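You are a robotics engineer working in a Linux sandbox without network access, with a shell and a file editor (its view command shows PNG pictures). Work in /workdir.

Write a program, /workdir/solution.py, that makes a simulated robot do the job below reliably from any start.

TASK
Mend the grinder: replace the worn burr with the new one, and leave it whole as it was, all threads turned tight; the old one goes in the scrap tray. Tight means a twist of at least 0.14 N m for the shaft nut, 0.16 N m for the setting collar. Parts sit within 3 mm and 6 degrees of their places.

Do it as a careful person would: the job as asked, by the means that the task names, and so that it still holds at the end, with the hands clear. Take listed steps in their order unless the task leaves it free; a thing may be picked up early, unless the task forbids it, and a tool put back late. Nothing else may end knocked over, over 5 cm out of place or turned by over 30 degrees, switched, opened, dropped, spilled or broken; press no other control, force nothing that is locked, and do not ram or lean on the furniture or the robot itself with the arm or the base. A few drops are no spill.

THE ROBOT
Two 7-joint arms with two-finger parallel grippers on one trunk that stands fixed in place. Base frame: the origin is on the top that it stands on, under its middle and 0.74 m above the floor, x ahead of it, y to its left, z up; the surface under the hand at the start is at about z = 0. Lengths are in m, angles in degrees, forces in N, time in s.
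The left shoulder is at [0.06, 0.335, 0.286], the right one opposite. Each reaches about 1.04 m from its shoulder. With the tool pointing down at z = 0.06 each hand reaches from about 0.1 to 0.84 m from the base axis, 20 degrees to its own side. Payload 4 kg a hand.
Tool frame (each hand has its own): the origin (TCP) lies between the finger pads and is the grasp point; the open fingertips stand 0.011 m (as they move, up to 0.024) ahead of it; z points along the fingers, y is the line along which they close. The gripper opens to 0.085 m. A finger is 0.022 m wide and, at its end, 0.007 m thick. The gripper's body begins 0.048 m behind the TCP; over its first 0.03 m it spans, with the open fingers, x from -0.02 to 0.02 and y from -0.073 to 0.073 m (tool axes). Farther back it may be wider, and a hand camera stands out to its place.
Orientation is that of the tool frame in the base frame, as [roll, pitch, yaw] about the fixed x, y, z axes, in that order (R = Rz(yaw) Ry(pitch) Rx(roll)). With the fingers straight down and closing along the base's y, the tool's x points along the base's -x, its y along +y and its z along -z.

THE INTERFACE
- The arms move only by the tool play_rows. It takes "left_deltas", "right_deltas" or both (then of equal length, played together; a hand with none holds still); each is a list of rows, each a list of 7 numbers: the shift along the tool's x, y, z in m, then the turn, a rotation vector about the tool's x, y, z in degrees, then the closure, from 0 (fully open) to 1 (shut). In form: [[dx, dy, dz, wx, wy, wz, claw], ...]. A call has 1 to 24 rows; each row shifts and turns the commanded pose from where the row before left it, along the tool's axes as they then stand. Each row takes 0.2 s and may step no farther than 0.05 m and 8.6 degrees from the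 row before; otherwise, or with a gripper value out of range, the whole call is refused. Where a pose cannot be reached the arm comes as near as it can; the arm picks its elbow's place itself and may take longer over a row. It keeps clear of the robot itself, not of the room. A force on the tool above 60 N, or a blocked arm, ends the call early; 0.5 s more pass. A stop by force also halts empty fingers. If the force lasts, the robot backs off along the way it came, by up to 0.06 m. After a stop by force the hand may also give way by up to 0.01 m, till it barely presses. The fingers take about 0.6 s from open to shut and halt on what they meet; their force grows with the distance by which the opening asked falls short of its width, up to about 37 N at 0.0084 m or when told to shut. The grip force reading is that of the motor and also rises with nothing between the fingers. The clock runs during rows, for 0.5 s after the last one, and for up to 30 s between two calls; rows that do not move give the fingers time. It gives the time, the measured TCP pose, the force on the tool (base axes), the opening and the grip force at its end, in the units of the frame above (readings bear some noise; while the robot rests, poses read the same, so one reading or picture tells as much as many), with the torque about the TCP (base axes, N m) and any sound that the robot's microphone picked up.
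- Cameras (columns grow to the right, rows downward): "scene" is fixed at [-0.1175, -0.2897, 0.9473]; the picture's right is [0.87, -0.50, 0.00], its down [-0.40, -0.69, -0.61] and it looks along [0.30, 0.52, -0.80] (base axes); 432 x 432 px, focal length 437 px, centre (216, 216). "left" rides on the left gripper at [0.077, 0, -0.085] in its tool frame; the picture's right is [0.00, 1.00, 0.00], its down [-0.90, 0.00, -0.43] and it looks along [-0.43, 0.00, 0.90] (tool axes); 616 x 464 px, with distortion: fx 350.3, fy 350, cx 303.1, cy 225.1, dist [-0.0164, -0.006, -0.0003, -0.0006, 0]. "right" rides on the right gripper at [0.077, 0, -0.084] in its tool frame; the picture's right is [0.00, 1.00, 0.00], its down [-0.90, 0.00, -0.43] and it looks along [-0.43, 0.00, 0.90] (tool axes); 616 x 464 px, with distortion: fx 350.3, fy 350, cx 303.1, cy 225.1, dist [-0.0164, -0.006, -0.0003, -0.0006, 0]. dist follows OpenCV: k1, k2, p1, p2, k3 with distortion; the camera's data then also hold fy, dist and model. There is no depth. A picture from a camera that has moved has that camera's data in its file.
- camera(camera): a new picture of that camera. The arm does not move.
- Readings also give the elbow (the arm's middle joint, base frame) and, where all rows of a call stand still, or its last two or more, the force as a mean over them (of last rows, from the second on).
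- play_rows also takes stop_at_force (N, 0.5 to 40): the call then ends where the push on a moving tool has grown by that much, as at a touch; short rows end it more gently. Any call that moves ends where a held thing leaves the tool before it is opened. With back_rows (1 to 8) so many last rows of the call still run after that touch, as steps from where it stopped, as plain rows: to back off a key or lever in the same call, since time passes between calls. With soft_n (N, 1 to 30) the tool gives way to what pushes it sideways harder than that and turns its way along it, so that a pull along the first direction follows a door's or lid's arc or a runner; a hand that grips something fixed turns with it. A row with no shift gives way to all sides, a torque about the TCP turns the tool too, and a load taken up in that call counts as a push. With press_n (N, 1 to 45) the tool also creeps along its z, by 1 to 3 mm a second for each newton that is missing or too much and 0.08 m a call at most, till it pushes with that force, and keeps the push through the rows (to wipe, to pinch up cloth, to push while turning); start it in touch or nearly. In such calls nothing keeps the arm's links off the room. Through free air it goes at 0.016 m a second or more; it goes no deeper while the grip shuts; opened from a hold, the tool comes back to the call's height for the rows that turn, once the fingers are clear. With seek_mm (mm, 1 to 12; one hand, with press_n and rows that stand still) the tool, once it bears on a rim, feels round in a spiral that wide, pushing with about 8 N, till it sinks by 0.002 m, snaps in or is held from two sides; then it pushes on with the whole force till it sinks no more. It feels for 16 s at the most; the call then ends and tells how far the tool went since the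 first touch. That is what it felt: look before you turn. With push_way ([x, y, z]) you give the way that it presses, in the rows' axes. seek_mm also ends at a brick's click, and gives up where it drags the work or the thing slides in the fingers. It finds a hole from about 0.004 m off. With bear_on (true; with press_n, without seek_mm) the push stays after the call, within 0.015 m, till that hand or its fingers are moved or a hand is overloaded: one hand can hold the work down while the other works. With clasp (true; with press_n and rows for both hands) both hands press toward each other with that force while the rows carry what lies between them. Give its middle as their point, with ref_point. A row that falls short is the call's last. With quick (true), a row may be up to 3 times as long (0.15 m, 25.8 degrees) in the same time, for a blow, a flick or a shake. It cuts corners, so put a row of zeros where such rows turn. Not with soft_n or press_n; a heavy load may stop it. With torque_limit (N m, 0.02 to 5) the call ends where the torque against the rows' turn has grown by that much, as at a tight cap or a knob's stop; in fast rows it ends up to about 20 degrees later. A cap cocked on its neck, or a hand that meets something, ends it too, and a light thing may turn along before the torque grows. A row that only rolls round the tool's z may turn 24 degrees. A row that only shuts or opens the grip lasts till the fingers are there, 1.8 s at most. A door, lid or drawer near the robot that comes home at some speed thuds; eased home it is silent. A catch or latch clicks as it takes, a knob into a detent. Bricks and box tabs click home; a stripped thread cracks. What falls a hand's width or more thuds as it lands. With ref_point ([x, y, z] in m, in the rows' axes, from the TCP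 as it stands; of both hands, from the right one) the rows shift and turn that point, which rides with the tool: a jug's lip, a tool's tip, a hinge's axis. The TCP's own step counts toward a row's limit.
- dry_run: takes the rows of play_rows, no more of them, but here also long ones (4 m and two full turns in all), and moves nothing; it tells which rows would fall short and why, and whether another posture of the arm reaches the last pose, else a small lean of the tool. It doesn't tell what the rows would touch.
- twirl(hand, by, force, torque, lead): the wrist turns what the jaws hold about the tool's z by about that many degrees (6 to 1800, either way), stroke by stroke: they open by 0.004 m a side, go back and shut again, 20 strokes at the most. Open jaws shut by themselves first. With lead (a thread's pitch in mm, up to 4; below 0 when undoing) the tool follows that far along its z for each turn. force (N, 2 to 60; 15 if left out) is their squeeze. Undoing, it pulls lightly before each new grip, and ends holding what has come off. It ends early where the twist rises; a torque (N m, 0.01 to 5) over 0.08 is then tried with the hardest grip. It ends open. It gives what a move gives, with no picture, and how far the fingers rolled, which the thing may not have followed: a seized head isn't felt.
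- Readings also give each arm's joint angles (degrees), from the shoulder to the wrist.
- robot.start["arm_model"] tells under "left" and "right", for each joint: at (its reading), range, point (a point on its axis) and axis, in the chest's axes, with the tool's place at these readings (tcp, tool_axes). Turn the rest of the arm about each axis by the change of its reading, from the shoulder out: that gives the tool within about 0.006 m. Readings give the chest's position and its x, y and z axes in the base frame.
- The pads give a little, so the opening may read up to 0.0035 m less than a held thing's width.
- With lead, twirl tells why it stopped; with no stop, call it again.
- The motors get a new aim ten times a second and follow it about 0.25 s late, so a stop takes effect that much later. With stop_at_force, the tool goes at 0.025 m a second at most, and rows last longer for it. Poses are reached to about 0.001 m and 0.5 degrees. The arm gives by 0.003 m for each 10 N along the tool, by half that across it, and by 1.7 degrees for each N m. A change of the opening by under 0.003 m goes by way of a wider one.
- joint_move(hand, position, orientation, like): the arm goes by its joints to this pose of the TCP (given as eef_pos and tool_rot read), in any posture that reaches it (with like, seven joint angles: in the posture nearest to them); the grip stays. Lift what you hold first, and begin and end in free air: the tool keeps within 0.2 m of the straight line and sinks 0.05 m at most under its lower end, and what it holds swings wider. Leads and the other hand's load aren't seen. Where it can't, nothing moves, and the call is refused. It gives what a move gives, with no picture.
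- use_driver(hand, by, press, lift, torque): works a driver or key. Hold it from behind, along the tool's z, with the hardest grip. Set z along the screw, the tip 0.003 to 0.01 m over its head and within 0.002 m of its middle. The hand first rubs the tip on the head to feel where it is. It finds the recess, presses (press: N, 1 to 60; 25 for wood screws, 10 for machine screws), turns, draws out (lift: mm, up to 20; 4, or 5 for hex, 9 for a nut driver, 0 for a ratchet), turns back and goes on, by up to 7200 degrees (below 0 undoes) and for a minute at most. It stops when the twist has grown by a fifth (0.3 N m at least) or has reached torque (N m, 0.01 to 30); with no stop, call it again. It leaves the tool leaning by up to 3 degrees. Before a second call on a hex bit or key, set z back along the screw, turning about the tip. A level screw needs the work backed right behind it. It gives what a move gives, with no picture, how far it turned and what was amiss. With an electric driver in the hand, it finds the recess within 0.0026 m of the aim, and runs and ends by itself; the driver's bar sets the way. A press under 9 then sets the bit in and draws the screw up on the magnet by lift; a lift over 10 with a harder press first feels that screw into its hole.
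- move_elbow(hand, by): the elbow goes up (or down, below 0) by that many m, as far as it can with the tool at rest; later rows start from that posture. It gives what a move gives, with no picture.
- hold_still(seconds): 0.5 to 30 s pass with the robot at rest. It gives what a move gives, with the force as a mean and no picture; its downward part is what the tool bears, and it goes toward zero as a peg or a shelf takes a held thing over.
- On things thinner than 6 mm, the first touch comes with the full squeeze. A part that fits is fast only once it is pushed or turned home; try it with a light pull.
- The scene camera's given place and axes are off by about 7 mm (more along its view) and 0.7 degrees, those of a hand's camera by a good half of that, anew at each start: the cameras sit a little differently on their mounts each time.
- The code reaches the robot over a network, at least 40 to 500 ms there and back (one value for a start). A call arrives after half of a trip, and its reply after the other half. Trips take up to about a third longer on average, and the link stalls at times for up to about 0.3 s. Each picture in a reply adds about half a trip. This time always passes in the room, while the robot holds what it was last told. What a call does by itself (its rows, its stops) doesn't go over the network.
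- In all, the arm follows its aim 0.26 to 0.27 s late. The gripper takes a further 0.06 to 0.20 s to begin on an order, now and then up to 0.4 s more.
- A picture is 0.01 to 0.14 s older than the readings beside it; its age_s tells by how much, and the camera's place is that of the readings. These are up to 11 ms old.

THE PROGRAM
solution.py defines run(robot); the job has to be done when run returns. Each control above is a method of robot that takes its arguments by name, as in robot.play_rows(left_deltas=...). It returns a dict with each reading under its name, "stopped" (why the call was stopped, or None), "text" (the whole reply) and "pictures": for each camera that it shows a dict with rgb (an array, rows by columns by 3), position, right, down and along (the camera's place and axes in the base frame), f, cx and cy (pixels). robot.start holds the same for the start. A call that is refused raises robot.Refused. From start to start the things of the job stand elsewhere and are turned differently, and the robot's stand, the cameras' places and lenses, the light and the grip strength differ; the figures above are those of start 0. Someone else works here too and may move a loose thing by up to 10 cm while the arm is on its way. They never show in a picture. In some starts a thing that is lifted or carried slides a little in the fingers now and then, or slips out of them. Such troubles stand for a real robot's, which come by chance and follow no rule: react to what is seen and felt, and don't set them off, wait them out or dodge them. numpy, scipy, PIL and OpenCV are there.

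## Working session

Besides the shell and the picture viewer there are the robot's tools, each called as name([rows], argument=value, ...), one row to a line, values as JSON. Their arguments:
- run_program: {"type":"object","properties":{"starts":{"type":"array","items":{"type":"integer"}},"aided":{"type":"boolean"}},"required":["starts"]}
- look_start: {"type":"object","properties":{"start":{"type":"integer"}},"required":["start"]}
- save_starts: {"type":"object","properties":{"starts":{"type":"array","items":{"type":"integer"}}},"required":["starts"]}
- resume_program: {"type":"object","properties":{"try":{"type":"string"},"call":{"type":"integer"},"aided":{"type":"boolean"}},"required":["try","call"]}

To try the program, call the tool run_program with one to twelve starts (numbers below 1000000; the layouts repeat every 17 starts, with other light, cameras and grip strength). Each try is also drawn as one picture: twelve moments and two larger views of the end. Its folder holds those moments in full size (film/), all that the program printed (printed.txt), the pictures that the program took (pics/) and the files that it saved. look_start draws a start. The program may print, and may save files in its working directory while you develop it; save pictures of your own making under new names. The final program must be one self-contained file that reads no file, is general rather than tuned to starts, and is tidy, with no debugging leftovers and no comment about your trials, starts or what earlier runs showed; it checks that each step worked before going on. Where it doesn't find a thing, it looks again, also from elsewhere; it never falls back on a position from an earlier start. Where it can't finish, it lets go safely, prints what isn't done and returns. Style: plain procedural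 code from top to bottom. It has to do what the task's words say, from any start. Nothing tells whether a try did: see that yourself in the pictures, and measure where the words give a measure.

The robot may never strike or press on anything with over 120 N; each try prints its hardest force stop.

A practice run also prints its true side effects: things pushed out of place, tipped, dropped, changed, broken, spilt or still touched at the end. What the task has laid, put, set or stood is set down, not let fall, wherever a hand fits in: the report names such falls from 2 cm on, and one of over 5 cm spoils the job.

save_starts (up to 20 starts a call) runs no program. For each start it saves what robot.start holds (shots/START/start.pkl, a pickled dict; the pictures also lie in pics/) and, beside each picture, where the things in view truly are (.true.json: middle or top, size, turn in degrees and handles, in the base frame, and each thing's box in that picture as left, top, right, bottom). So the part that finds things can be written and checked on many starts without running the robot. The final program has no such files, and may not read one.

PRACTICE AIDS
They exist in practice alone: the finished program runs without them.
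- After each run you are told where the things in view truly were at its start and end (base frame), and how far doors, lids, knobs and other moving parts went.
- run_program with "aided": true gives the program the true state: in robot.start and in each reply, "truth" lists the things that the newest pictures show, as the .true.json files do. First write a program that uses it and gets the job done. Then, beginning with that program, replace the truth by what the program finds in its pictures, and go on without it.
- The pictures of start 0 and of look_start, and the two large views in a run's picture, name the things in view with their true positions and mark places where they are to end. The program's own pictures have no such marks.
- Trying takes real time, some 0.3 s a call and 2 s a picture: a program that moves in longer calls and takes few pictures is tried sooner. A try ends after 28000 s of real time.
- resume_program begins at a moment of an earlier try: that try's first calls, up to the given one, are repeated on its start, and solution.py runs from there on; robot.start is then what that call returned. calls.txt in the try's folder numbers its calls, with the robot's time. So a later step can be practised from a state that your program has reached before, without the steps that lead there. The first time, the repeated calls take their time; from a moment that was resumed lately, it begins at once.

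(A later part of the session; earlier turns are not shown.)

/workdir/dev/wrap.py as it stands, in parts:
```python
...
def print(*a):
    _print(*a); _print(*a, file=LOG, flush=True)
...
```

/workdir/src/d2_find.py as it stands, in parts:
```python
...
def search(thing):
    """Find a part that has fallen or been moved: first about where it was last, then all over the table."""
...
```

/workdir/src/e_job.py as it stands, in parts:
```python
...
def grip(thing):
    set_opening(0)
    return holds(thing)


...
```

run_program(starts=[400,401,402,403,404,405,406,407,408,409,410,411], aided=true)

```text
start 400: the program ran to its end; ended at 742 s after 431 calls; force stops 0; side effects: none; picture: runs/036_start400/film.png
truly, at the start (base frame, m): new burr middle [0.171, 0.15, 0.013], turned -96.0 degrees; bean throat middle [0.164, 0.23, 0.137], turned -90.0 degrees; shaft nut middle [0.164, 0.23, 0.136], turned -90.0 degrees; setting collar middle [0.164, 0.23, 0.112], turned -90.0 degrees; scrap top [0.155, -0.058, 0.004], turned -76.0 degrees; grinder leaflet middle [0.415, 0.238, 0.133], turned -97.0 degrees; scrap tray middle [0.155, -0.058, 0.014], turned -76.0 degrees
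truly, at the end (base frame, m): new burr middle [0.171, 0.15, 0.013], turned -96.0 degrees; feed worm middle [0.164, 0.23, 0.124], turned -90.0 degrees; grinding ring middle [0.251, -0.2, 0.014], turned -88.0 degrees; bean throat middle [0.325, -0.074, 0.015], turned -89.0 degrees; shaft nut middle [-0.04, 0.246, 0.01], turned -10.0 degrees; setting collar middle [0.15, 0.075, 0.018], turned -38.0 degrees; worn burr middle [0.164, 0.23, 0.105], turned -90.0 degrees; scrap top [0.155, -0.058, 0.004], turned -76.0 degrees; scrap tray middle [0.155, -0.058, 0.014], turned -76.0 degrees; grinder leaflet middle [0.415, 0.238, 0.133], turned -97.0 degrees
DROP grinding ring park [0.192 0.107 0.23 ] off axis 0.126
the grinding ring is not where it should be; taking it up again
DROP shaft nut park [0.217 0.101 0.21 ] off axis 0.139
the shaft nut is not where it should be; taking it up again
stopped: the hand can't get at the shaft nut
not done: take off the shaft nut, take off the feed worm, take off the worn burr, put on the new burr, put on the feed worm, put on the shaft nut, put on the grinding ring, put on the setting collar, put on the bean throat
end t 742.0 calls 431 strokes -91.5 16.5 axis [0.16389413 0.22989593]

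start 401: the program ran to its end; ended at 928 s after 590 calls; force stops 0; side effects: gr cone worn was dropped, not set down; picture: runs/036_start401/film.png
truly, at the start (base frame, m): new burr middle [0.174, 0.152, 0.013], turned -56.0 degrees; bean throat middle [0.164, 0.23, 0.137], turned -90.0 degrees; shaft nut middle [0.164, 0.23, 0.136], turned -90.0 degrees; setting collar middle [0.164, 0.23, 0.112], turned -90.0 degrees; scrap top [0.187, -0.065, 0.004], turned -66.0 degrees; grinder leaflet middle [0.326, 0.258, 0.133], turned -86.0 degrees; scrap tray middle [0.187, -0.065, 0.014], turned -66.0 degrees
truly, at the end (base frame, m): new burr middle [0.165, 0.061, 0.012], turned -75.0 degrees; feed worm middle [0.275, -0.276, 0.006], turned -89.0 degrees; grinding ring middle [0.328, -0.175, 0.014], turned -67.0 degrees; bean throat middle [0.348, -0.05, 0.015], turned -92.0 degrees; shaft nut middle [0.098, 0.126, 0.006], turned -139.0 degrees; setting collar middle [0.174, 0.066, 0.018], turned -144.0 degrees; worn burr middle [0.188, -0.066, 0.017], turned -88.0 degrees; scrap top [0.187, -0.065, 0.004], turned -66.0 degrees; scrap tray middle [0.187, -0.065, 0.014], turned -66.0 degrees
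DROP bean throat park [ 0.359 -0.057  0.23 ] off axis 0.346
the bean throat is not where it should be; taking it up again
DROP setting collar park [0.184 0.068 0.185] off axis 0.163
the setting collar is not where it should be; taking it up again
DROP grinding ring park [ 0.324 -0.159  0.23 ] off axis 0.42
the grinding ring is not where it should be; taking it up again
DROP worn burr scrap [ 0.199 -0.068  0.184] off axis 0.3
the worn burr is not where it should be; taking it up again
DROP new burr travel [0.187 0.072 0.191] off axis 0.159
the new burr is not where it should be; taking it up again
stopped: the new burr is nowhere to be seen
not done: put on the new burr, put on the feed worm, put on the shaft nut, put on the grinding ring, put on the setting collar, put on the bean throat
end t 928.2 calls 590 strokes -91.5 16.5 axis [0.16401472 0.2300127 ]

start 402: the program ran to its end; ended at 478 s after 271 calls; force stops 0; side effects: none; picture: runs/036_start402/film.png
truly, at the start (base frame, m): new burr middle [0.221, 0.141, 0.013], turned -59.0 degrees; bean throat middle [0.164, 0.23, 0.137], turned -90.0 degrees; shaft nut middle [0.164, 0.23, 0.136], turned -90.0 degrees; setting collar middle [0.164, 0.23, 0.112], turned -90.0 degrees; scrap top [0.159, -0.092, 0.004], turned -83.0 degrees; grinder leaflet middle [0.397, 0.356, 0.133], turned -102.0 degrees; scrap tray middle [0.159, -0.092, 0.014], turned -83.0 degrees
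truly, at the end (base frame, m): new burr middle [0.221, 0.141, 0.013], turned -59.0 degrees; feed worm middle [0.263, -0.227, 0.011], turned -82.0 degrees; grinding ring middle [0.299, -0.075, 0.014], turned -91.0 degrees; bean throat middle [0.304, 0.049, 0.015], turned -89.0 degrees; shaft nut middle [0.399, 0.0, 0.006], turned -109.0 degrees; setting collar middle [0.149, 0.075, 0.018], turned -143.0 degrees; worn burr middle [0.164, 0.23, 0.105], turned -90.0 degrees; scrap top [0.159, -0.092, 0.004], turned -83.0 degrees; grinder leaflet middle [0.397, 0.356, 0.133], turned -102.0 degrees; scrap tray middle [0.159, -0.092, 0.014], turned -83.0 degrees
DROP feed worm park [0.215 0.114 0.21 ] off axis 0.127
the feed worm is not where it should be; taking it up again
stopped: the hand can't get at the feed worm
not done: take off the feed worm, take off the worn burr, put on the new burr, put on the feed worm, put on the shaft nut, put on the grinding ring, put on the setting collar, put on the bean throat
end t 477.9 calls 271 strokes -91.5 16.5 axis [0.16396426 0.23003395]

start 403: the program ran to its end; ended at 726 s after 487 calls; force stops 0; side effects: none; picture: runs/036_start403/film.png
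truly, at the start (base frame, m): new burr middle [0.047, 0.14, 0.013], turned -100.0 degrees; bean throat middle [0.164, 0.23, 0.137], turned -90.0 degrees; shaft nut middle [0.164, 0.23, 0.136], turned -90.0 degrees; setting collar middle [0.164, 0.23, 0.112], turned -90.0 degrees; scrap top [0.172, -0.121, 0.004], turned -99.0 degrees; grinder leaflet middle [0.406, 0.255, 0.133], turned -101.0 degrees
truly, at the end (base frame, m): new burr middle [0.035, 0.145, 0.013], turned -91.0 degrees; grinding ring middle [0.098, 0.273, 0.022], turned 14.0 degrees; bean throat middle [0.044, 0.069, 0.015], turned 52.0 degrees; shaft nut middle [0.164, 0.23, 0.136], turned -90.0 degrees; setting collar middle [0.351, -0.051, 0.018], turned -143.0 degrees; worn burr middle [0.164, 0.23, 0.105], turned -90.0 degrees; scrap top [0.172, -0.121, 0.004], turned -99.0 degrees; scrap tray middle [0.172, -0.121, 0.014], turned -99.0 degrees; grinder leaflet middle [0.406, 0.255, 0.133], turned -101.0 degrees
DROP bean throat park [0.158 0.069 0.106] off axis 0.16
the bean throat is not where it should be; taking it up again
DROP grinding ring park [0.219 0.065 0.23 ] off axis 0.174
the grinding ring is not where it should be; taking it up again
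stopped: the grinding ring could not be picked up
not done: take off the grinding ring, take off the shaft nut, take off the feed worm, take off the worn burr, put on the new burr, put on the feed worm, put on the shaft nut, put on the grinding ring, put on the setting collar, put on the bean throat
end t 725.9 calls 487 strokes -91.5 16.5 axis [0.16404097 0.23006129]

start 404: the program ran to its end; ended at 429 s after 222 calls; force stops 0; side effects: none; picture: runs/036_start404/film.png
truly, at the start (base frame, m): new burr middle [0.12, 0.075, 0.013], turned -72.0 degrees; bean throat middle [0.114, 0.23, 0.137], turned -90.0 degrees; shaft nut middle [0.114, 0.23, 0.136], turned -90.0 degrees; setting collar middle [0.114, 0.23, 0.112], turned -90.0 degrees; scrap top [0.198, -0.063, 0.004], turned -61.0 degrees; grinder leaflet middle [0.358, 0.33, 0.133], turned -94.0 degrees; scrap tray middle [0.198, -0.063, 0.014], turned -61.0 degrees
truly, at the end (base frame, m): new burr middle [0.118, 0.075, 0.013], turned -72.0 degrees; feed worm middle [0.114, 0.23, 0.124], turned -90.0 degrees; bean throat middle [0.322, 0.025, 0.015], turned -90.0 degrees; shaft nut middle [0.114, 0.23, 0.136], turned -90.0 degrees; setting collar middle [0.163, 0.077, 0.018], turned -145.0 degrees; worn burr middle [0.114, 0.23, 0.105], turned -90.0 degrees; scrap top [0.198, -0.063, 0.004], turned -61.0 degrees; scrap tray middle [0.198, -0.063, 0.014], turned -61.0 degrees
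DROP grinding ring park [0.248 0.059 0.23 ] off axis 0.217
the grinding ring is not where it should be; taking it up again
stopped: the grinding ring is nowhere to be seen
not done: take off the grinding ring, take off the shaft nut, take off the feed worm, take off the worn burr, put on the new burr, put on the feed worm, put on the shaft nut, put on the grinding ring, put on the setting collar, put on the bean throat
end t 428.8 calls 222 strokes -102.0 -18.0 axis [0.1140419 0.2299798]

start 405: the program ran to its end; ended at 1338 s after 765 calls; force stops 0; side effects: none; picture: runs/036_start405/film.png
truly, at the start (base frame, m): new burr middle [0.119, 0.033, 0.013], turned -62.0 degrees; bean throat middle [0.164, 0.18, 0.137], turned -90.0 degrees; shaft nut middle [0.164, 0.18, 0.136], turned -90.0 degrees; setting collar middle [0.164, 0.18, 0.112], turned -90.0 degrees; scrap top [0.212, -0.139, 0.004], turned -132.0 degrees; grinder leaflet middle [0.419, 0.223, 0.133], turned -91.0 degrees
truly, at the end (base frame, m): new burr middle [0.163, 0.18, 0.105], turned 154.0 degrees; feed worm middle [0.164, 0.18, 0.124], turned -108.0 degrees; grinding ring middle [0.126, -0.05, 0.014], turned -88.0 degrees; bean throat middle [0.228, 0.047, 0.015], turned -84.0 degrees; shaft nut middle [0.226, 0.046, 0.006], turned 22.0 degrees; setting collar middle [0.4, -0.099, 0.018], turned -143.0 degrees; worn burr middle [0.212, -0.14, 0.017], turned -97.0 degrees; scrap top [0.212, -0.139, 0.004], turned -132.0 degrees; scrap tray middle [0.212, -0.139, 0.014], turned -132.0 degrees
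the grinding ring is not where it should be; taking it up again
DROP new burr park [0.158 0.044 0.23 ] off axis 0.136
the new burr is not where it should be; taking it up again
the new burr is not where it should be; taking it up again
DROP feed worm travel [0.218 0.001 0.178] off axis 0.187
the feed worm is not where it should be; taking it up again
DROP shaft nut travel [0.217 0.053 0.178] off axis 0.137
the shaft nut is not where it should be; taking it up again
stopped: the shaft nut is nowhere to be seen
not done: put on the shaft nut, put on the grinding ring, put on the setting collar, put on the bean throat
end t 1338.3 calls 765 strokes -91.5 16.5 axis [0.1640133  0.17996572]

start 406: the program ran to its end; ended at 253 s after 149 calls; force stops 0; side effects: none; picture: runs/036_start406/film.png
truly, at the start (base frame, m): new burr middle [0.042, 0.145, 0.013], turned -67.0 degrees; bean throat middle [0.164, 0.23, 0.137], turned -90.0 degrees; shaft nut middle [0.164, 0.23, 0.136], turned -90.0 degrees; setting collar middle [0.164, 0.23, 0.112], turned -90.0 degrees; scrap top [0.177, -0.057, 0.004], turned -79.0 degrees; grinder leaflet middle [0.357, 0.322, 0.133], turned -88.0 degrees; scrap tray middle [0.177, -0.057, 0.014], turned -79.0 degrees
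truly, at the end (base frame, m): new burr middle [0.042, 0.145, 0.013], turned -67.0 degrees; grinding ring middle [0.164, 0.23, 0.106], turned -90.0 degrees; bean throat middle [0.124, 0.094, 0.015], turned -78.0 degrees; shaft nut middle [0.164, 0.23, 0.136], turned -90.0 degrees; setting collar middle [0.322, -0.016, 0.03], turned 50.0 degrees; worn burr middle [0.164, 0.23, 0.105], turned -90.0 degrees; scrap top [0.177, -0.057, 0.004], turned -79.0 degrees; scrap tray middle [0.177, -0.057, 0.014], turned -79.0 degrees; grinder leaflet middle [0.357, 0.322, 0.133], turned -88.0 degrees
DROP setting collar park [0.25  0.112 0.23 ] off axis 0.146
the setting collar is not where it should be; taking it up again
stopped: the hand was stopped on its way (fell short)
not done: take off the setting collar, take off the grinding ring, take off the shaft nut, take off the feed worm, take off the worn burr, put on the new burr, put on the feed worm, put on the shaft nut, put on the grinding ring, put on the setting collar, put on the bean throat
end t 252.6 calls 149 strokes -91.5 16.5 axis [0.16401786 0.23007696]

start 407: the program ran to its end; ended at 981 s after 618 calls; force stops 0; side effects: none; picture: runs/036_start407/film.png
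truly, at the start (base frame, m): new burr middle [0.144, 0.127, 0.013], turned -94.0 degrees; bean throat middle [0.164, 0.23, 0.137], turned -90.0 degrees; shaft nut middle [0.164, 0.23, 0.136], turned -90.0 degrees; setting collar middle [0.164, 0.23, 0.112], turned -90.0 degrees; scrap top [0.158, -0.065, 0.004], turned -99.0 degrees; grinder leaflet middle [0.405, 0.279, 0.133], turned -91.0 degrees; scrap tray middle [0.158, -0.065, 0.014], turned -99.0 degrees
truly, at the end (base frame, m): new burr middle [0.172, 0.056, 0.013], turned -75.0 degrees; feed worm middle [0.4, -0.151, 0.006], turned -90.0 degrees; grinding ring middle [0.3, -0.174, 0.014], turned -90.0 degrees; bean throat middle [0.223, 0.061, 0.015], turned -107.0 degrees; shaft nut middle [0.398, 0.001, 0.006], turned -109.0 degrees; setting collar middle [0.325, -0.051, 0.018], turned 22.0 degrees; worn burr middle [0.157, -0.065, 0.017], turned -97.0 degrees; scrap top [0.158, -0.065, 0.004], turned -99.0 degrees; scrap tray middle [0.158, -0.065, 0.014], turned -99.0 degrees; grinder leaflet middle [0.405, 0.279, 0.133], turned -91.0 degrees
DROP bean throat park [0.214 0.114 0.23 ] off axis 0.126
the bean throat is not where it should be; taking it up again
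DROP setting collar park [0.226 0.128 0.23 ] off axis 0.119
the setting collar is not where it should be; taking it up again
DROP new burr travel [0.143 0.032 0.142] off axis 0.199
the new burr is not where it should be; taking it up again
stopped: the new burr could not be picked up
not done: put on the new burr, put on the feed worm, put on the shaft nut, put on the grinding ring, put on the setting collar, put on the bean throat
end t 980.6 calls 618 strokes -91.5 16.5 axis [0.16396688 0.22997938]

start 408: the program ran to its end; ended at 994 s after 543 calls; force stops 0; side effects: none; picture: runs/036_start408/film.png
truly, at the start (base frame, m): bean throat middle [0.164, 0.23, 0.137], turned -90.0 degrees; shaft nut middle [0.164, 0.23, 0.136], turned -90.0 degrees; setting collar middle [0.164, 0.23, 0.112], turned -90.0 degrees; scrap top [0.197, -0.072, 0.004], turned -87.0 degrees; grinder leaflet middle [0.358, 0.356, 0.133], turned -80.0 degrees
truly, at the end (base frame, m): new burr middle [0.164, 0.23, 0.105], turned 174.0 degrees; feed worm middle [0.164, 0.23, 0.124], turned -69.0 degrees; grinding ring middle [0.249, 0.074, 0.014], turned -89.0 degrees; bean throat middle [0.147, 0.076, 0.015], turned -102.0 degrees; shaft nut middle [0.188, 0.161, 0.01], turned 82.0 degrees; setting collar middle [0.35, 0.026, 0.018], turned 21.0 degrees; worn burr middle [0.198, -0.075, 0.017], turned -15.0 degrees; scrap top [0.197, -0.073, 0.004], turned -87.0 degrees; grinder leaflet middle [0.358, 0.356, 0.133], turned -80.0 degrees; scrap tray middle [0.197, -0.073, 0.014], turned -87.0 degrees
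DROP bean throat park [0.159 0.068 0.23 ] off axis 0.161
the bean throat is not where it should be; taking it up again
DROP setting collar park [0.342 0.037 0.23 ] off axis 0.263
the setting collar is not where it should be; taking it up again
the grinding ring is not where it should be; taking it up again
DROP feed worm park [ 0.359 -0.107  0.095] off axis 0.389
the feed worm is not where it should be; taking it up again
DROP worn burr scrap [0.179 0.134 0.23 ] off axis 0.097
the worn burr is not where it should be; taking it up again
DROP new burr travel [0.186 0.017 0.177] off axis 0.214
the new burr is not where it should be; taking it up again
DROP shaft nut travel [0.231 0.143 0.11 ] off axis 0.11
the shaft nut is not where it should be; taking it up again
stopped: the hand can't get at the shaft nut
not done: put on the shaft nut, put on the grinding ring, put on the setting collar, put on the bean throat
end t 993.6 calls 543 strokes -91.5 16.5 axis [0.1640631 0.2300904]

start 409: the program ran to its end; ended at 760 s after 511 calls; force stops 0; side effects: none; picture: runs/036_start409/film.png
truly, at the start (base frame, m): new burr middle [0.23, 0.115, 0.013], turned -119.0 degrees; bean throat middle [0.164, 0.23, 0.137], turned -90.0 degrees; shaft nut middle [0.164, 0.23, 0.136], turned -90.0 degrees; setting collar middle [0.164, 0.23, 0.112], turned -90.0 degrees; scrap top [0.148, -0.095, 0.004], turned -72.0 degrees; grinder leaflet middle [0.399, 0.31, 0.133], turned -95.0 degrees; scrap tray middle [0.148, -0.095, 0.014], turned -72.0 degrees
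truly, at the end (base frame, m): new burr middle [0.164, 0.23, 0.105], turned -110.0 degrees; feed worm middle [0.164, 0.23, 0.124], turned -7.0 degrees; grinding ring middle [0.4, 0.0, 0.014], turned -90.0 degrees; bean throat middle [0.276, 0.001, 0.015], turned -93.0 degrees; shaft nut middle [0.351, 0.003, 0.01], turned -41.0 degrees; setting collar middle [0.15, 0.075, 0.018], turned -38.0 degrees; worn burr middle [0.147, -0.094, 0.017], turned -67.0 degrees; scrap top [0.148, -0.095, 0.004], turned -72.0 degrees; scrap tray middle [0.148, -0.095, 0.014], turned -72.0 degrees
DROP shaft nut park [ 0.333 -0.106  0.141] off axis 0.377
the shaft nut is not where it should be; taking it up again
DROP feed worm travel [ 0.19  -0.03   0.159] off axis 0.261
the feed worm is not where it should be; taking it up again
DROP shaft nut travel [0.231 0.09  0.17 ] off axis 0.156
the shaft nut is not where it should be; taking it up again
stopped: the hand can't get at the shaft nut
not done: put on the shaft nut, put on the grinding ring, put on the setting collar, put on the bean throat
end t 760.0 calls 511 strokes -91.5 16.5 axis [0.16401207 0.22992242]

start 410: the program ran to its end; ended at 748 s after 341 calls; force stops 0; side effects: gr cone worn was dropped, not set down; picture: runs/036_start410/film.png
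truly, at the start (base frame, m): new burr middle [0.079, 0.109, 0.013], turned -105.0 degrees; bean throat middle [0.114, 0.23, 0.137], turned -90.0 degrees; shaft nut middle [0.114, 0.23, 0.136], turned -90.0 degrees; setting collar middle [0.114, 0.23, 0.112], turned -90.0 degrees; scrap top [0.165, -0.077, 0.004], turned -68.0 degrees; grinder leaflet middle [0.335, 0.285, 0.133], turned -105.0 degrees; scrap tray middle [0.165, -0.077, 0.014], turned -68.0 degrees
truly, at the end (base frame, m): new burr middle [0.079, 0.109, 0.013], turned -105.0 degrees; feed worm middle [0.275, -0.249, 0.006], turned -90.0 degrees; grinding ring middle [0.149, 0.05, 0.014], turned -90.0 degrees; bean throat middle [0.3, -0.026, 0.015], turned -90.0 degrees; shaft nut middle [0.25, 0.023, 0.006], turned -179.0 degrees; setting collar middle [0.349, -0.148, 0.018], turned -117.0 degrees; worn burr middle [0.153, 0.061, 0.041], turned -66.0 degrees; scrap top [0.165, -0.077, 0.004], turned -68.0 degrees; scrap tray middle [0.165, -0.077, 0.014], turned -68.0 degrees; grinder leaflet middle [0.335, 0.285, 0.133], turned -105.0 degrees
DROP worn burr scrap [0.148 0.061 0.23 ] off axis 0.172
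the worn burr is not where it should be; taking it up again
stopped: the worn burr is nowhere to be seen
not done: take off the worn burr, put on the new burr, put on the feed worm, put on the shaft nut, put on the grinding ring, put on the setting collar, put on the bean throat
end t 747.4 calls 341 strokes -102.0 -18.0 axis [0.11393164 0.23000923]

start 411: the program ran to its end; ended at 1358 s after 799 calls; force stops 0; side effects: gr cone worn was dropped, not set down; picture: runs/036_start411/film.png
truly, at the start (base frame, m): new burr middle [0.013, 0.126, 0.013], turned -56.0 degrees; bean throat middle [0.164, 0.23, 0.137], turned -90.0 degrees; shaft nut middle [0.164, 0.23, 0.136], turned -90.0 degrees; setting collar middle [0.164, 0.23, 0.112], turned -90.0 degrees; grinder leaflet middle [0.442, 0.279, 0.133], turned -90.0 degrees; scrap tray middle [0.202, -0.097, 0.014], turned -73.0 degrees
truly, at the end (base frame, m): new burr middle [0.164, 0.23, 0.105], turned -41.0 degrees; feed worm middle [0.164, 0.229, 0.124], turned -67.0 degrees; grinding ring middle [0.164, 0.23, 0.106], turned -81.0 degrees; bean throat middle [0.163, 0.229, 0.137], turned 164.0 degrees; shaft nut middle [0.164, 0.23, 0.136], turned -52.0 degrees; setting collar middle [0.164, 0.23, 0.112], turned -177.0 degrees; grinder leaflet middle [0.442, 0.279, 0.133], turned -90.0 degrees
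DROP bean throat park [0.183 0.069 0.181] off axis 0.163
the bean throat is not where it should be; taking it up again
DROP grinding ring park [0.259 0.143 0.155] off axis 0.129
the grinding ring is not where it should be; taking it up again
DROP worn burr scrap [ 0.211 -0.1    0.184] off axis 0.334
the worn burr is not where it should be; taking it up again
DROP worn burr park [ 0.332 -0.167  0.09 ] off axis 0.431
DROP new burr travel [0.06  0.095 0.119] off axis 0.17
the new burr is not where it should be; taking it up again
DROP feed worm travel [0.157 0.134 0.19 ] off axis 0.096
the feed worm is not where it should be; taking it up again
DROP setting collar travel [ 0.357 -0.058  0.119] off axis 0.346
the setting collar is not where it should be; taking it up again
DROP bean throat travel [0.176 0.136 0.23 ] off axis 0.094
the bean throat is not where it should be; taking it up again
the grinder is mended
end t 1358.4 calls 799 strokes -91.5 16.5 axis [0.16399434 0.23004206]
```

```bash
cd /workdir; cat > dev/tail.py <<'EOF'
import sys,re,glob
d=glob.glob(f'/workdir/runs/{sys.argv[1]}')[0]; L=open(d+'/log.txt').read().split('\n')
k=int(sys.argv[2]) if len(sys.argv)>2 else -1
i=[n for n,l in enumerate(L) if l.startswith('DROP')][k]; out=[]
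for l in L[i:i+int(sys.argv[4]) if len(sys.argv)>4 else None]:
    if 'dry_run' in l:
        if len(sys.argv)>3 and 'd' in sys.argv[3] and 'every row' not in l: out.append(l[:170])
        continue
    if re.search('rise_on_shaft/|travel/go|look_round/|examine/go|examine/look|search/go|fit 1',l) and not (len(sys.argv)>3 and 'a' in sys.argv[3]): continue
    l=re.sub(r'F \[.*?\] T \S+|\(right hand\)|; the commanded.*?  |/move/play|/set_opening/play| t [\d.]+|take_again/|fetch/|f/','',l)
    out.append(re.sub(' +',' ',l)[:175])
print('\n'.join(out))
EOF
python3 dev/tail.py 036_start402 -1 d | head -50; python3 dev/tail.py 036_start409 -1 d | head -30;  python3 dev/tail.py 036_start406 -1 d | head -30
```

```text
DROP feed worm park [0.215 0.114 0.21 ] off axis 0.127
the feed worm is not where it should be; taking it up again
176 take_apart/set_opening/play 1 [0.2144, 0.1139, 0.2103] [179.8, 10.1, -37.5] w 0.032 
178 go/go 6 [0.1664, 0.2282, 0.2143] [-179.9, 10.1, -37.4] w 0.032 
181 go/go 10 [0.1686, 0.2311, 0.2133] [-179.7, 10.1, 16.3] w 0.032 
184 go/go 18 [0.1645, 0.2271, 0.2141] [179.9, 10.2, -91.7] w 0.032 
 >> rise_on_shaft None 
186 go/go 1 [0.1634, 0.2275, 0.214] [179.9, 10.1, -91.7] w 0.032 
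189 go/go 10 [0.2152, 0.1137, 0.2695] [179.8, -0.1, -37.4] w 0.0854 
 >> spot_part [0.175 0.385 0. ] 
191 examine/first_route/route_to/reachable dry_run right hand would fall short: row 3, 4, 5 (row 3: the arm would meet the other arm; short by 0.127 m and 3.0 degrees; an
192 examine/first_route/route_to/reachable dry_run right hand would fall short: row 3, 4, 5 (row 3: the arm would meet the other arm; short by 0.127 m and 3.0 degrees; an
193 examine/first_route/route_to/reachable dry_run right hand would fall short: row 2, 3, 4 (row 2: the arm would meet the robot's body; short by 0.031 m and 3.0 degrees;
194 examine/first_route/route_to/reachable dry_run right hand would fall short: row 2, 3, 4 (row 2: the arm would meet the robot's body; short by 0.035 m and 3.0 degrees;
195 examine/first_route/route_to/reachable dry_run right hand would fall short: row 3, 4, 5 (row 3: the arm would meet the robot's body; short by 0.047 m and 2.0 degrees;
196 examine/first_route/route_to/reachable dry_run right hand would fall short: row 3, 4, 5 (row 3: the arm would meet the other arm; short by 0.1 m and 4.0 degrees; no c
197 examine/first_route/route_to/reachable dry_run right hand would fall short: row 2, 3, 4 (row 2: the arm would meet the other arm; short by 0.032 m and 3.0 degrees; no
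198 examine/first_route/route_to/reachable dry_run right hand would fall short: row 3, 4, 5 (row 3: the arm would meet the robot's body; short by 0.031 m and 1.0 degrees;
199 examine/first_route/route_to/reachable dry_run right hand would fall short: row 3, 4, 5 (row 3: the arm would meet the other arm; short by 0.054 m and 5.0 degrees; no
200 examine/first_route/route_to/reachable dry_run right hand would fall short: row 3, 4, 5 (row 3: the arm would meet the other arm; short by 0.06 m and 4.0 degrees; no 
201 examine/first_route/route_to/reachable dry_run right hand would fall short: row 3, 4, 5 (row 3: the arm would meet the other arm; short by 0.058 m and 5.0 degrees; no
202 examine/first_route/route_to/reachable dry_run right hand would fall short: row 3, 4, 5 (row 3: the arm would meet the other arm; short by 0.054 m and 5.0 degrees; no
203 examine/first_route/route_to/reachable dry_run right hand would fall short: row 3, 4, 5 (row 3: the arm would meet the other arm; short by 0.06 m and 4.0 degrees; no 
204 examine/first_route/route_to/reachable dry_run right hand would fall short: row 3, 4, 5 (row 3: the arm would meet the other arm; short by 0.058 m and 5.0 degrees; no
205 examine/first_route/route_to/reachable dry_run right hand would fall short: row 3, 4, 5 (row 3: the arm would meet the other arm; short by 0.127 m and 3.0 degrees; an
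206 examine/first_route/route_to/reachable dry_run right hand would fall short: row 3, 4, 5 (row 3: the arm would meet the other arm; short by 0.127 m and 3.0 degrees; an
207 examine/first_route/route_to/reachable dry_run right hand would fall short: row 2, 3, 4 (row 2: the arm would meet the robot's body; short by 0.031 m and 3.0 degrees;
208 examine/first_route/route_to/reachable dry_run right hand would fall short: row 2, 3, 4 (row 2: the arm would meet the robot's body; short by 0.035 m and 3.0 degrees;
209 examine/first_route/route_to/reachable dry_run right hand would fall short: row 3, 4, 5 (row 3: the arm would meet the robot's body; short by 0.047 m and 2.0 degrees;
210 examine/first_route/route_to/reachable dry_run right hand would fall short: row 3, 4, 5 (row 3: the arm would meet the other arm; short by 0.1 m and 4.0 degrees; no c
211 examine/first_route/route_to/reachable dry_run right hand would fall short: row 2, 3, 4 (row 2: the arm would meet the other arm; short by 0.032 m and 3.0 degrees; no
212 examine/first_route/route_to/reachable dry_run right hand would fall short: row 3, 4, 5 (row 3: the arm would meet the robot's body; short by 0.031 m and 1.0 degrees;
213 examine/first_route/route_to/reachable dry_run right hand would fall short: row 3, 4, 5 (row 3: the arm would meet the other arm; short by 0.054 m and 5.0 degrees; no
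214 examine/first_route/route_to/reachable dry_run right hand would fall short: row 3, 4, 5 (row 3: the arm would meet the other arm; short by 0.06 m and 4.0 degrees; no 
215 examine/first_route/route_to/reachable dry_run right hand would fall short: row 3, 4, 5 (row 3: the arm would meet the other arm; short by 0.058 m and 5.0 degrees; no
216 examine/first_route/route_to/reachable dry_run right hand would fall short: row 3, 4, 5 (row 3: the arm would meet the other arm; short by 0.054 m and 5.0 degrees; no
217 examine/first_route/route_to/reachable dry_run right hand would fall short: row 3, 4, 5 (row 3: the arm would meet the other arm; short by 0.06 m and 4.0 degrees; no 
218 examine/first_route/route_to/reachable dry_run right hand would fall short: row 3, 4, 5 (row 3: the arm would meet the other arm; short by 0.058 m and 5.0 degrees; no
219 examine/first_route/route_to/reachable dry_run right hand would fall short: row 3, 4, 5 (row 3: the arm would meet the other arm; short by 0.127 m and 3.0 degrees; an
220 examine/first_route/route_to/reachable dry_run right hand would fall short: row 3, 4, 5 (row 3: the arm would meet the other arm; short by 0.127 m and 3.0 degrees; an
221 examine/first_route/route_to/reachable dry_run right hand would fall short: row 2, 3, 4 (row 2: the arm would meet the robot's body; short by 0.031 m and 3.0 degrees;
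222 examine/first_route/route_to/reachable dry_run right hand would fall short: row 2, 3, 4 (row 2: the arm would meet the robot's body; short by 0.035 m and 3.0 degrees;
223 examine/first_route/route_to/reachable dry_run right hand would fall short: row 3, 4, 5 (row 3: the arm would meet the robot's body; short by 0.047 m and 2.0 degrees;
224 examine/first_route/route_to/reachable dry_run right hand would fall short: row 3, 4, 5 (row 3: the arm would meet the other arm; short by 0.1 m and 4.0 degrees; no c
225 examine/first_route/route_to/reachable dry_run right hand would fall short: row 2, 3, 4 (row 2: the arm would meet the other arm; short by 0.032 m and 3.0 degrees; no
226 examine/first_route/route_to/reachable dry_run right hand would fall short: row 3, 4, 5 (row 3: the arm would meet the robot's body; short by 0.031 m and 1.0 degrees;
227 examine/first_route/route_to/reachable dry_run right hand would fall short: row 3, 4, 5 (row 3: the arm would meet the other arm; short by 0.054 m and 5.0 degrees; no
228 examine/first_route/route_to/reachable dry_run right hand would fall short: row 3, 4, 5 (row 3: the arm would meet the other arm; short by 0.06 m and 4.0 degrees; no 
229 examine/first_route/route_to/reachable dry_run right hand would fall short: row 3, 4, 5 (row 3: the arm would meet the other arm; short by 0.058 m and 5.0 degrees; no
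230 examine/first_route/route_to/reachable dry_run right hand would fall short: row 3, 4, 5 (row 3: the arm would meet the other arm; short by 0.054 m and 5.0 degrees; no
DROP shaft nut travel [0.231 0.09 0.17 ] off axis 0.156
the shaft nut is not where it should be; taking it up again
485 put_together/set_opening/play 1 [0.2312, 0.0897, 0.1698] [-180.0, 9.8, -40.2] w 0.0302 [('ft nut', [0.351, 0.003, 0.01], -41.0, 90)]
487 go/go 7 [0.1657, 0.2279, 0.2145] [180.0, 10.0, -37.4] w 0.0302 [('ft nut', [0.351, 0.003, 0.01], -41.0, 90)]
490 go/go 10 [0.1678, 0.2309, 0.2142] [180.0, 10.0, 16.6] w 0.0302 [('ft nut', [0.351, 0.003, 0.01], -41.0, 90)]
493 go/go 18 [0.1644, 0.2267, 0.2148] [179.8, 10.1, -91.7] w 0.0302 [('ft nut', [0.351, 0.003, 0.01], -41.0, 90)]
 >> rise_on_shaft None 
495 go/go 1 [0.1643, 0.2268, 0.2144] [179.8, 10.1, -91.6] w 0.0302 [('ft nut', [0.351, 0.003, 0.01], -41.0, 90)]
498 go/go 10 [0.2311, 0.0895, 0.2705] [179.9, 0.0, -37.2] w 0.0851 [('ft nut', [0.351, 0.003, 0.01], -41.0, 90)]
 >> spot_part [ 0.0925 -0.0575 0.004 ] 
501 go/go 9 [0.0985, -0.0624, 0.119] [-179.8, 10.1, -39.9] w 0.0851 [('ft nut', [0.351, 0.003, 0.01], -41.0, 90)]
504 go/go 22 [0.0918, -0.0491, 0.1184] [-179.9, 10.3, 100.1] w 0.0851 [('ft nut', [0.351, 0.003, 0.01], -41.0, 90)]
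507 go/go 14 [0.0996, -0.0546, 0.1936] [-180.0, 9.8, 19.8] w 0.0851 [('ft nut', [0.351, 0.003, 0.01], -41.0, 90)]
 fit 3 [-2.4 4. 0. 0. 0. ] tilt 0 score 0.15
 fit 3 [ 3.9 -11.5 0. 16.4 0. ] tilt 90 score 0.23
 >> examine 1.0 [ 9.04000e-02 -6.90000e-02 1.38000e-02 1.64113e+01 9.00000e+01]
509 pick_up 1 [0.0995, -0.0548, 0.1944] [-180.0, 9.8, 19.9] w 0.0406 [('ft nut', [0.351, 0.003, 0.01], -41.0, 90)]
510 let_go_safely/release 1 [0.0996, -0.0548, 0.1944] [-180.0, 9.8, 19.9] w 0.0503 [('ft nut', [0.351, 0.003, 0.01], -41.0, 90)]
511 let_go_safely 2 [0.101, -0.0545, 0.2499] [-179.9, 9.9, 19.8] w 0.0503 [('ft nut', [0.351, 0.003, 0.01], -41.0, 90)]
stopped: the hand can't get at the shaft nut
not done: put on the shaft nut, put on the grinding ring, put on the setting collar, put on the bean throat
end calls 511 strokes -91.5 16.5 axis [0.16401207 0.22992242]

DROP setting collar park [0.25 0.112 0.23 ] off axis 0.146
the setting collar is not where it should be; taking it up again
94 take_apart/set_opening/play 1 [0.25, 0.1124, 0.2291] [-180.0, 10.1, -10.5] w 0.0792 [('collar', [0.186, 0.12, 0.018], -74.0, 180)]
96 go/go 7 [0.167, 0.2263, 0.2106] [-180.0, 10.1, -37.7] w 0.0792 [('collar', [0.186, 0.12, 0.018], -74.0, 180)]
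99 go/go 10 [0.1663, 0.2315, 0.2078] [179.8, 9.9, 16.6] w 0.0792 [('collar', [0.186, 0.12, 0.018], -74.0, 180)]
102 go/go 18 [0.1647, 0.2289, 0.2086] [-180.0, 9.8, -91.6] w 0.0792 [('collar', [0.186, 0.12, 0.018], -74.0, 180)]
 >> rise_on_shaft None 
104 go/go 1 [0.1633, 0.2279, 0.2084] [-180.0, 9.7, -91.6] w 0.0792 [('collar', [0.186, 0.12, 0.018], -74.0, 180)]
107 go/go 10 [0.2512, 0.1144, 0.2686] [179.9, 0.1, -37.7] w 0.0851 [('collar', [0.186, 0.12, 0.018], -74.0, 180)]
 >> spot_part [0.1875 0.12 0. ] 
110 go/go 7 [0.1941, 0.1144, 0.1199] [179.9, 10.0, -40.0] w 0.0851 [('collar', [0.186, 0.12, 0.018], -74.0, 180)]
113 go/go 11 [0.1838, 0.1119, 0.12] [-179.9, 10.2, -100.0] w 0.0851 [('collar', [0.186, 0.12, 0.018], -74.0, 180)]
116 go/go 20 [0.1949, 0.1233, 0.1934] [179.9, 9.9, 20.1] w 0.0851 [('collar', [0.186, 0.12, 0.018], -74.0, 180)]
 fit 3 [ 0.5 -0.8 0. 0. 0. ] tilt 0 score 0.33
 fit 3 [ 33.3 9.8 0. -134.9 0. ] tilt 90 score 0.28
 fit 3 [-2. 0.3 0. 0. 0. ] tilt 180 score 0.62
 >> examine 1.0 [1.855e-01 1.203e-01 3.630e-02 0.000e+00 1.800e+02]
118 pick_up 1 [0.1946, 0.1221, 0.1944] [180.0, 9.9, 20.0] w 0.0802 [('collar', [0.186, 0.12, 0.018], -74.0, 180)]
120 go/go 23 [0.1763, 0.1007, 0.0832] [179.9, 19.8, -119.9] w 0.0802 [('collar', [0.186, 0.12, 0.018], -74.0, 180)]
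121 pick_up/confirm/look camera [('collar', [0.186, 0.12, 0.018], -74.0, 180)]
 >> confirm 1.0 [1.866e-01 1.214e-01 3.630e-02 0.000e+00 1.800e+02]
122 go/go 1 [0.1793, 0.1069, 0.074] [179.9, 19.8, -119.9] w 0.0802 [('collar', [0.186, 0.12, 0.018], -74.0, 180)]
123 pick_up/feel_down 1 4 [0.1857, 0.1175, 0.0433] [179.8, 20.1, -120.1] w 0.0802 [('collar', [0.186, 0.12, 0.018], -74.0, 180)]
124 pick_up/settle 1 [0.1843, 0.1176, 0.0424] [179.8, 20.1, -120.1] w 0.0802 [('collar', [0.186, 0.12, 0.018], -74.0, 180)]
125 pick_up/settle 1 [0.1843, 0.1177, 0.0425] [179.8, 20.1, -120.1] w 0.0802 [('collar', [0.186, 0.12, 0.018], -74.0, 180)]
126 pick_up/settle 1 [0.1831, 0.1179, 0.0422] [179.8, 20.1, -120.1] w 0.0802 [('collar', [0.186, 0.12, 0.018], -74.0, 180)]
127 pick_up/settle 1 [0.1831, 0.1168, 0.0421] [-179.7, 20.2, -119.9] w 0.0802 [('collar', [0.186, 0.12, 0.018], -74.0, 180)]
128 pick_up/grip 1 [0.1831, 0.1175, 0.0415] [-179.8, 19.8, -120.1] w 0.0592 [('collar', [0.185, 0.121, 0.018], -74.0, 180)]
129 go/go 2 [0.1759, 0.1021, 0.0845] [-179.9, 19.9, -120.1] w 0.0592 [('collar', [0.178, 0.106, 0.061], -74.0, 180)]
 >> pick_up 1.0 [-0.003 -0. 0.0066] -160.2 
```

```bash
cd /workdir && cat > dev/rec.py <<'EOF'
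import sys,re,glob,ast
import numpy as np
for d in [p for a in sys.argv[1:] for p in sorted(glob.glob(f'/workdir/runs/{a}'))]:
    print('####',d.split('/')[-1]); T=None; fits=[]; line=''; dry=0; act=False
    def flush():
        global line
        if line: print(line)
        line=''
    for l in open(d+'/log.txt'):
        l=l.rstrip()
        if l.startswith('=='): flush(); act=False; name=l.split(' call')[0].split()[-1]; T=None
        m=re.search(r"\[\('[^']*', (\[[^\]]*\]), ([-\d.]+), (\d+)\)\]",l)
        if m: T=(ast.literal_eval(m[1]),int(m[3]))
        if l.startswith('DROP') or 'left the tool' in l: flush(); line=name+(' DROP z%s'%l.split(']')[0].split()[-1] if l.startswith('DROP') else ' SLIP')+':'; act=True; T=None
        if 'fall short' in l: dry+=1
        if l.startswith('       fit 3') or l.startswith('       fit 2'): fits.append(float(l.split()[-1]))
        if '>> examine' in l:
            if not line: line=name+':'
            act=True
            if 'examine 1' in l:
                v=np.array([float(x) for x in l.split('[')[-1].strip(' ]').split()]); h={'throat':.03,'collar':.036,'ring':.028,'nut':.012,'worm':.012,'burr':.026}[name]
                a=np.radians(v[3:]); c=v[:2]+h/2*np.sin(a[1])*np.array([np.cos(a[0]),np.sin(a[0])])
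                err=np.linalg.norm(c-T[0][:2])*1e3 if T else 999
                line+=' [%s t%d/%s e%.0f %s]'%('OK' if err<10 else 'FALSE',v[4],T and T[1],err,'/'.join('%.2f'%f for f in fits).replace('0.','.'))
            else: line+=' no(%s)'%('%.2f'%max(fits) if fits else '-')
            fits=[]
        if act and '>> confirm 0' in l: line+=' unseen'
        if act and 'pick_up/grip' in l: p=re.search(r'\] \[(.*?)\].* w (\S+)',l); line+=' grip(l%.0f w%.0f)'%(float(p[1].split(',')[1]),float(p[2])*1e3)
        if act and '>> pick_up' in l: line+=' picked' if 'pick_up 1' in l else ' miss'
        if act and '>> set_down' in l: line+=' set->t%s'%(T and T[1]) if 'set_down 1' in l else ' blocked'
        if '>> rise_on_shaft' in l and act and 'None' not in l: line+=' shaft'+l.split()[2]
        if l.startswith('stopped:'): line+=' !!'+l[8:]+' '+str(T)
    flush(); print('   dry fails',dry)
EOF
python3 dev/rec.py '036*' | cut -c1-420
```

```text
#### 036_start400
ring DROP z0.23: [OK t180/180 e0 .55/.13] grip(l-45 w44) picked unseen set->t90 [OK t90/90 e0 .14/.40] grip(l30 w43) picked set->t180 [OK t180/180 e0 .55/.12] grip(l30 w44) picked unseen set->t90 [OK t90/90 e0 .14/.41] grip(l-55 w44) picked set->t180 [OK t180/180 e0 .55/.13] grip(l30 w44) picked unseen set->t90 [OK t90/90 e0 .20/.43] grip(l30 w44) picked set->t0 [OK t0/0 e0 .61/.13] grip(l10 w43) picked set->t0
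nut DROP z0.21: [FALSE t90/90 e297 .15/.23] !! the hand can't get at the shaft nut ([-0.04, 0.246, 0.01], 90)
   dry fails 12
#### 036_start401
throat DROP z0.23: [OK t0/0 e0 .54/.21/.15/.18] grip(l10 w53) picked set->t0
collar DROP z0.185: [OK t0/0 e0 .60/.16/.26] grip(l10 w59) picked set->t0
ring DROP z0.23: no(0.00) [OK t90/90 e0 .14/.35] grip(l-45 w43) picked set->t180 [OK t180/180 e0 .52/.13] grip(l30 w44) picked unseen set->t90 [OK t90/90 e0 .14/.31] grip(l-15 w43) picked unseen set->t0 [OK t0/0 e0 .54/.12] grip(l10 w44) picked set->t0
burr DROP z0.184: [OK t0/0 e1 .41/.14/.12] grip(l10 w19) picked set->t0
burr DROP z0.191: no(-) no(-) no(-) no(0.13) no(0.12) no(0.11) no(0.12) no(-) no(-) no(-) !! the new burr is nowhere to be seen ([0.165, 0.061, 0.012], 106)
   dry fails 12
#### 036_start402
worm DROP z0.21: no(-) no(-) no(-) no(0.20) no(0.19) [FALSE t90/90 e507 .15/.27] !! the hand can't get at the feed worm ([0.263, -0.227, 0.011], 90)
   dry fails 42
#### 036_start403
throat DROP z0.106: [OK t0/0 e1 .61/.28/.18/.21] grip(l10 w54) picked set->t0
ring DROP z0.23: [FALSE t180/90 e211 .37/.15] grip(l20 w52) miss [FALSE t180/90 e211 .38/.15] grip(l20 w52) miss [FALSE t180/90 e211 .37/.16] grip(l20 w52) miss [FALSE t180/90 e210 .38/.15] grip(l10 w51) miss [FALSE t180/90 e210 .38/.16] grip(l10 w50) miss [FALSE t180/90 e210 .38/.17] grip(l10 w51) miss [FALSE t180/90 e211 .39/.16] grip(l10 w50) miss [FALSE t180/90 e211 .37/.15] grip(l10 w51) miss [FALSE t180/90 e210
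   dry fails 0
#### 036_start404
ring DROP z0.23: no(-) no(0.01) no(-) no(-) no(-) no(0.11) no(0.05) no(0.07) no(0.06) no(-) !! the grinding ring is nowhere to be seen ([0.306, 0.169, 0.025], 90)
   dry fails 20
#### 036_start405
ring SLIP: shaft0.0 set->t0
burr SLIP:
burr DROP z0.23: no(0.04) no(0.11) no(-) no(0.12) no(0.11) no(0.14) [OK t0/0 e1 .48/.17/.15] grip(l20 w19) picked set->t0 grip(l10 w19) picked
burr SLIP: [OK t0/0 e1 .44/.11/.06] grip(l10 w19) picked shaft0.0
worm DROP z0.178: [OK t0/0 e0 .42/.20] grip(l10 w22) picked shaft0.0
nut DROP z0.178: no(0.14) no(0.22) no(0.21) no(0.14) no(0.14) no(0.14) [FALSE t90/0 e212 .16/.22] unseen miss no(0.18) no(0.19) no(0.18) no(0.19) no(0.17) no(0.14) no(0.17) no(0.13) no(0.14) no(0.14) no(0.17) !! the shaft nut is nowhere to be seen ([0.226, 0.046, 0.006], 0)
   dry fails 54
#### 036_start406
collar DROP z0.23: [OK t180/180 e1 .33/.28/.62] grip(l20 w59) picked unseen set->t90 !! the hand was stopped on its way (fell short) ([0.322, -0.016, 0.03], 90)
   dry fails 8
#### 036_start407
throat DROP z0.23: [OK t0/0 e1 .57/.22/.16/.18] grip(l10 w54) picked set->t0
collar DROP z0.23: [OK t180/171 e1 .31/.31/.42] grip(l20 w59) picked unseen set->t180 [OK t180/180 e0 .29/.24/.61] grip(l30 w59) picked unseen set->t90 [OK t90/90 e1 .16/.50/.15] grip(l30 w59) picked set->t0 [OK t0/0 e0 .62/.15/.26] grip(l10 w59) picked set->t0
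burr DROP z0.142: [OK t107/107 e1 .08/.25/.14] unseen miss [OK t107/107 e1 .10/.26/.14] unseen miss [OK t107/107 e1 .09/.28/.13] unseen miss [OK t107/107 e1 .10/.27/.13] unseen miss [OK t107/107 e1 .09/.25/.14] unseen miss [OK t107/107 e1 .09/.29/.14] unseen miss [OK t107/107 e1 .10/.26/.13] unseen miss [OK t107/107 e1 .09/.26/.14] unseen miss [OK t107/107 e1 .09/.26/.12] unseen miss [OK t107/107 e1 .09/.27/.14] unse
   dry fails 0
#### 036_start408
throat DROP z0.23: [OK t0/0 e1 .54/.22/.17/.21] grip(l10 w54) picked set->t0
collar DROP z0.23: [OK t0/0 e0 .65/.20/.33] grip(l10 w59) picked set->t0
ring SLIP: [OK t0/0 e1 .61/.16] grip(l10 w44) picked set->t0
worm DROP z0.095: [OK t0/0 e1 .44/.19] grip(l10 w22) picked set->t0
burr DROP z0.23: [OK t0/0 e0 .47/.12/.10] grip(l10 w19) picked set->t0
burr DROP z0.177: [OK t0/0 e0 .40/.14/.08] grip(l10 w19) picked shaft0.0
nut DROP z0.11: no(0.19) [OK t90/90 e0 .18/.37] !! the hand can't get at the shaft nut ([0.188, 0.161, 0.01], 90)
   dry fails 0
#### 036_start409
nut DROP z0.141: no(0.18) no(0.18) [OK t90/90 e0 .25/.47] grip(l-65 w0) miss [OK t90/90 e1 ] grip(l30 w20) picked set->t179 [OK t0/179 e1 .70/.21] grip(l10 w20) picked set->t180
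worm DROP z0.159: [FALSE t0/None e999 .47/.21] grip(l10 w22) picked shaft0.0
nut DROP z0.17: [FALSE t90/90 e264 .15/.23] !! the hand can't get at the shaft nut ([0.351, 0.003, 0.01], 90)
   dry fails 78
#### 036_start410
burr DROP z0.23: no(0.14) no(0.13) no(0.14) no(0.08) no(0.09) no(0.13) no(0.13) no(0.10) no(0.11) no(0.13) !! the worn burr is nowhere to be seen ([0.153, 0.061, 0.041], 0)
   dry fails 1
#### 036_start411
throat DROP z0.181: [OK t180/180 e1 .19/.17/.10/.52] grip(l30 w54) picked unseen set->t0 [OK t0/0 e1 .56/.22/.15/.19] grip(l10 w54) picked set->t0
ring DROP z0.155: [OK t0/0 e1 .58/.13] grip(l10 w44) picked set->t0
burr DROP z0.184: [OK t180/180 e0 .18/.13/.48] grip(l30 w32) picked
burr DROP z0.09: unseen set->t107 [OK t107/107 e1 .13/.42/.15] grip(l10 w19) picked set->t0 [OK t0/0 e1 .49/.11/.09] grip(l10 w19) picked set->t0
burr DROP z0.119: [OK t0/0 e1 .44/.11/.08] grip(l10 w19) picked shaft0.0
worm DROP z0.19: [OK t0/0 e0 .45/.20] grip(l10 w22) picked shaft0.0
collar DROP z0.119: [OK t0/0 e0 .61/.16/.25] grip(l10 w59) picked shaft0.0
throat DROP z0.23: [OK t0/0 e0 .60/.25/.16/.21] grip(l10 w54) picked shaft0.0
   dry fails 0
```

```bash
cd /workdir && tail -12 runs/036_start406/log.txt | sed -E 's/F \[[^]]*\]//' | cut -c1-230; grep -h "left the tool" runs/03[56]*/log.txt | cut -c1-120; grep -A6 -h "left the tool" runs/036_start405/log.txt | grep -v dry | head -8 | cut -c1-250
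```

```text
144 set_down/feel_down/move/play 2 3 t 246.5 [0.3065, -0.0119, 0.0389] [179.9, -59.8, -37.6]  T 0.0 w 0.0586 stopped in row 2 (right hand): the force on the tool changed by as much as was asked; the commanded pose now l  [('collar
145 set_down/release/set_opening/play 1 t 247.8 [0.3064, -0.0117, 0.0392] [-179.7, -60.0, -37.7]  T -0.02 w 0.0802   [('collar', [0.322, -0.016, 0.03], 50.0, 90)]
146 go/go/move/play 2 t 248.9 [0.2751, 0.0108, 0.061] [-179.6, -59.9, -37.7]  T 0.02 w 0.0802   [('collar', [0.322, -0.016, 0.03], 50.0, 90)]
147 set_down/f/confirm/look camera [('collar', [0.322, -0.016, 0.03], 50.0, 90)]
       fit 1 [-2.3  2.8  0.   0.   0. ] tilt 0 score 0.23
    >> confirm 0.0   
    >> set_down 1.0   
148 let_go_safely/release/set_opening/play 1 t 250.6 [0.2765, 0.0114, 0.0618] [-179.7, -59.9, -37.7]  T -0.01 w 0.0853   [('collar', [0.322, -0.016, 0.03], 50.0, 90)]
149 let_go_safely/move/play 6 t 252.6 [0.2759, 0.0125, 0.251] [179.5, -59.8, -37.2]  T 0.03 w 0.0853   [('collar', [0.322, -0.016, 0.03], 50.0, 90)]
stopped: the hand was stopped on its way (fell short)
not done: take off the setting collar, take off the grinding ring, take off the shaft nut, take off the feed worm, take off the worn burr, put on the new burr, put on the feed worm, put on the shaft nut, put on the grinding ring, 
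end t 252.6 calls 149 strokes -91.5 16.5 axis [0.16401786 0.23007696]
100 take_off/lift_out/move/play 3 8 t 214.0 [0.1666, 0.1778, 0.1774] [180.0, 10.1, -37.5] F [-0.4, 0.3, 0.9] T 0.04 w 0.
234 put_by/park/go/play 7 t 548.0 [0.1626, 0.1047, 0.2312] [179.9, 10.8, -37.0] F [-0.5, 0.4, -0.2] T 0.02 w 0.0001 stop
401 go/go/move/play 21 t 753.1 [0.1379, -0.0565, 0.1468] [179.9, 10.1, -32.2] F [-0.2, 0.8, -0.7] T -0.01 w 0.0 stopped 
193 go/go/move/play 1 t 372.4 [0.2573, 0.068, 0.0817] [-179.9, 10.0, -37.3] F [0.7, -0.8, -0.3] T -0.03 w 0.0 stopped in
100 take_off/lift_out/move/play 3 8 t 214.0 [0.1666, 0.1778, 0.1774] [180.0, 10.1, -37.5] F [-0.4, 0.3, 0.9] T 0.04 w 0.0001 stopped in row 3 (right hand): the held thing left the tool; the commanded pose is now the measured one  
the grinding ring is not where it should be; taking it up again
101 take_apart/take_again/set_opening/play 1 t 215.7 [0.1666, 0.1778, 0.1772] [180.0, 10.1, -37.5] F [-0.3, -0.3, 0.0] T 0.02 w 0.064   
102 go/go/move/play 1 t 216.7 [0.1666, 0.1775, 0.212] [-179.9, 10.1, -37.5] F [-0.7, 0.4, -0.6] T 0.01 w 0.064   
103 take_again/f/rise_on_shaft/look camera [('g ring', [0.164, 0.18, 0.106], -88.0, 0)]
    >> rise_on_shaft 0.0   
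104 take_off/reach_round/set_opening/play 1 t 218.2 [0.1662, 0.1781, 0.2121] [180.0, 10.1, -37.5] F [-0.6, -0.2, 0.6] T 0.03 w 0.064   [('g ring', [0.164, 0.18, 0.106], -88.0, 0)]
--
```

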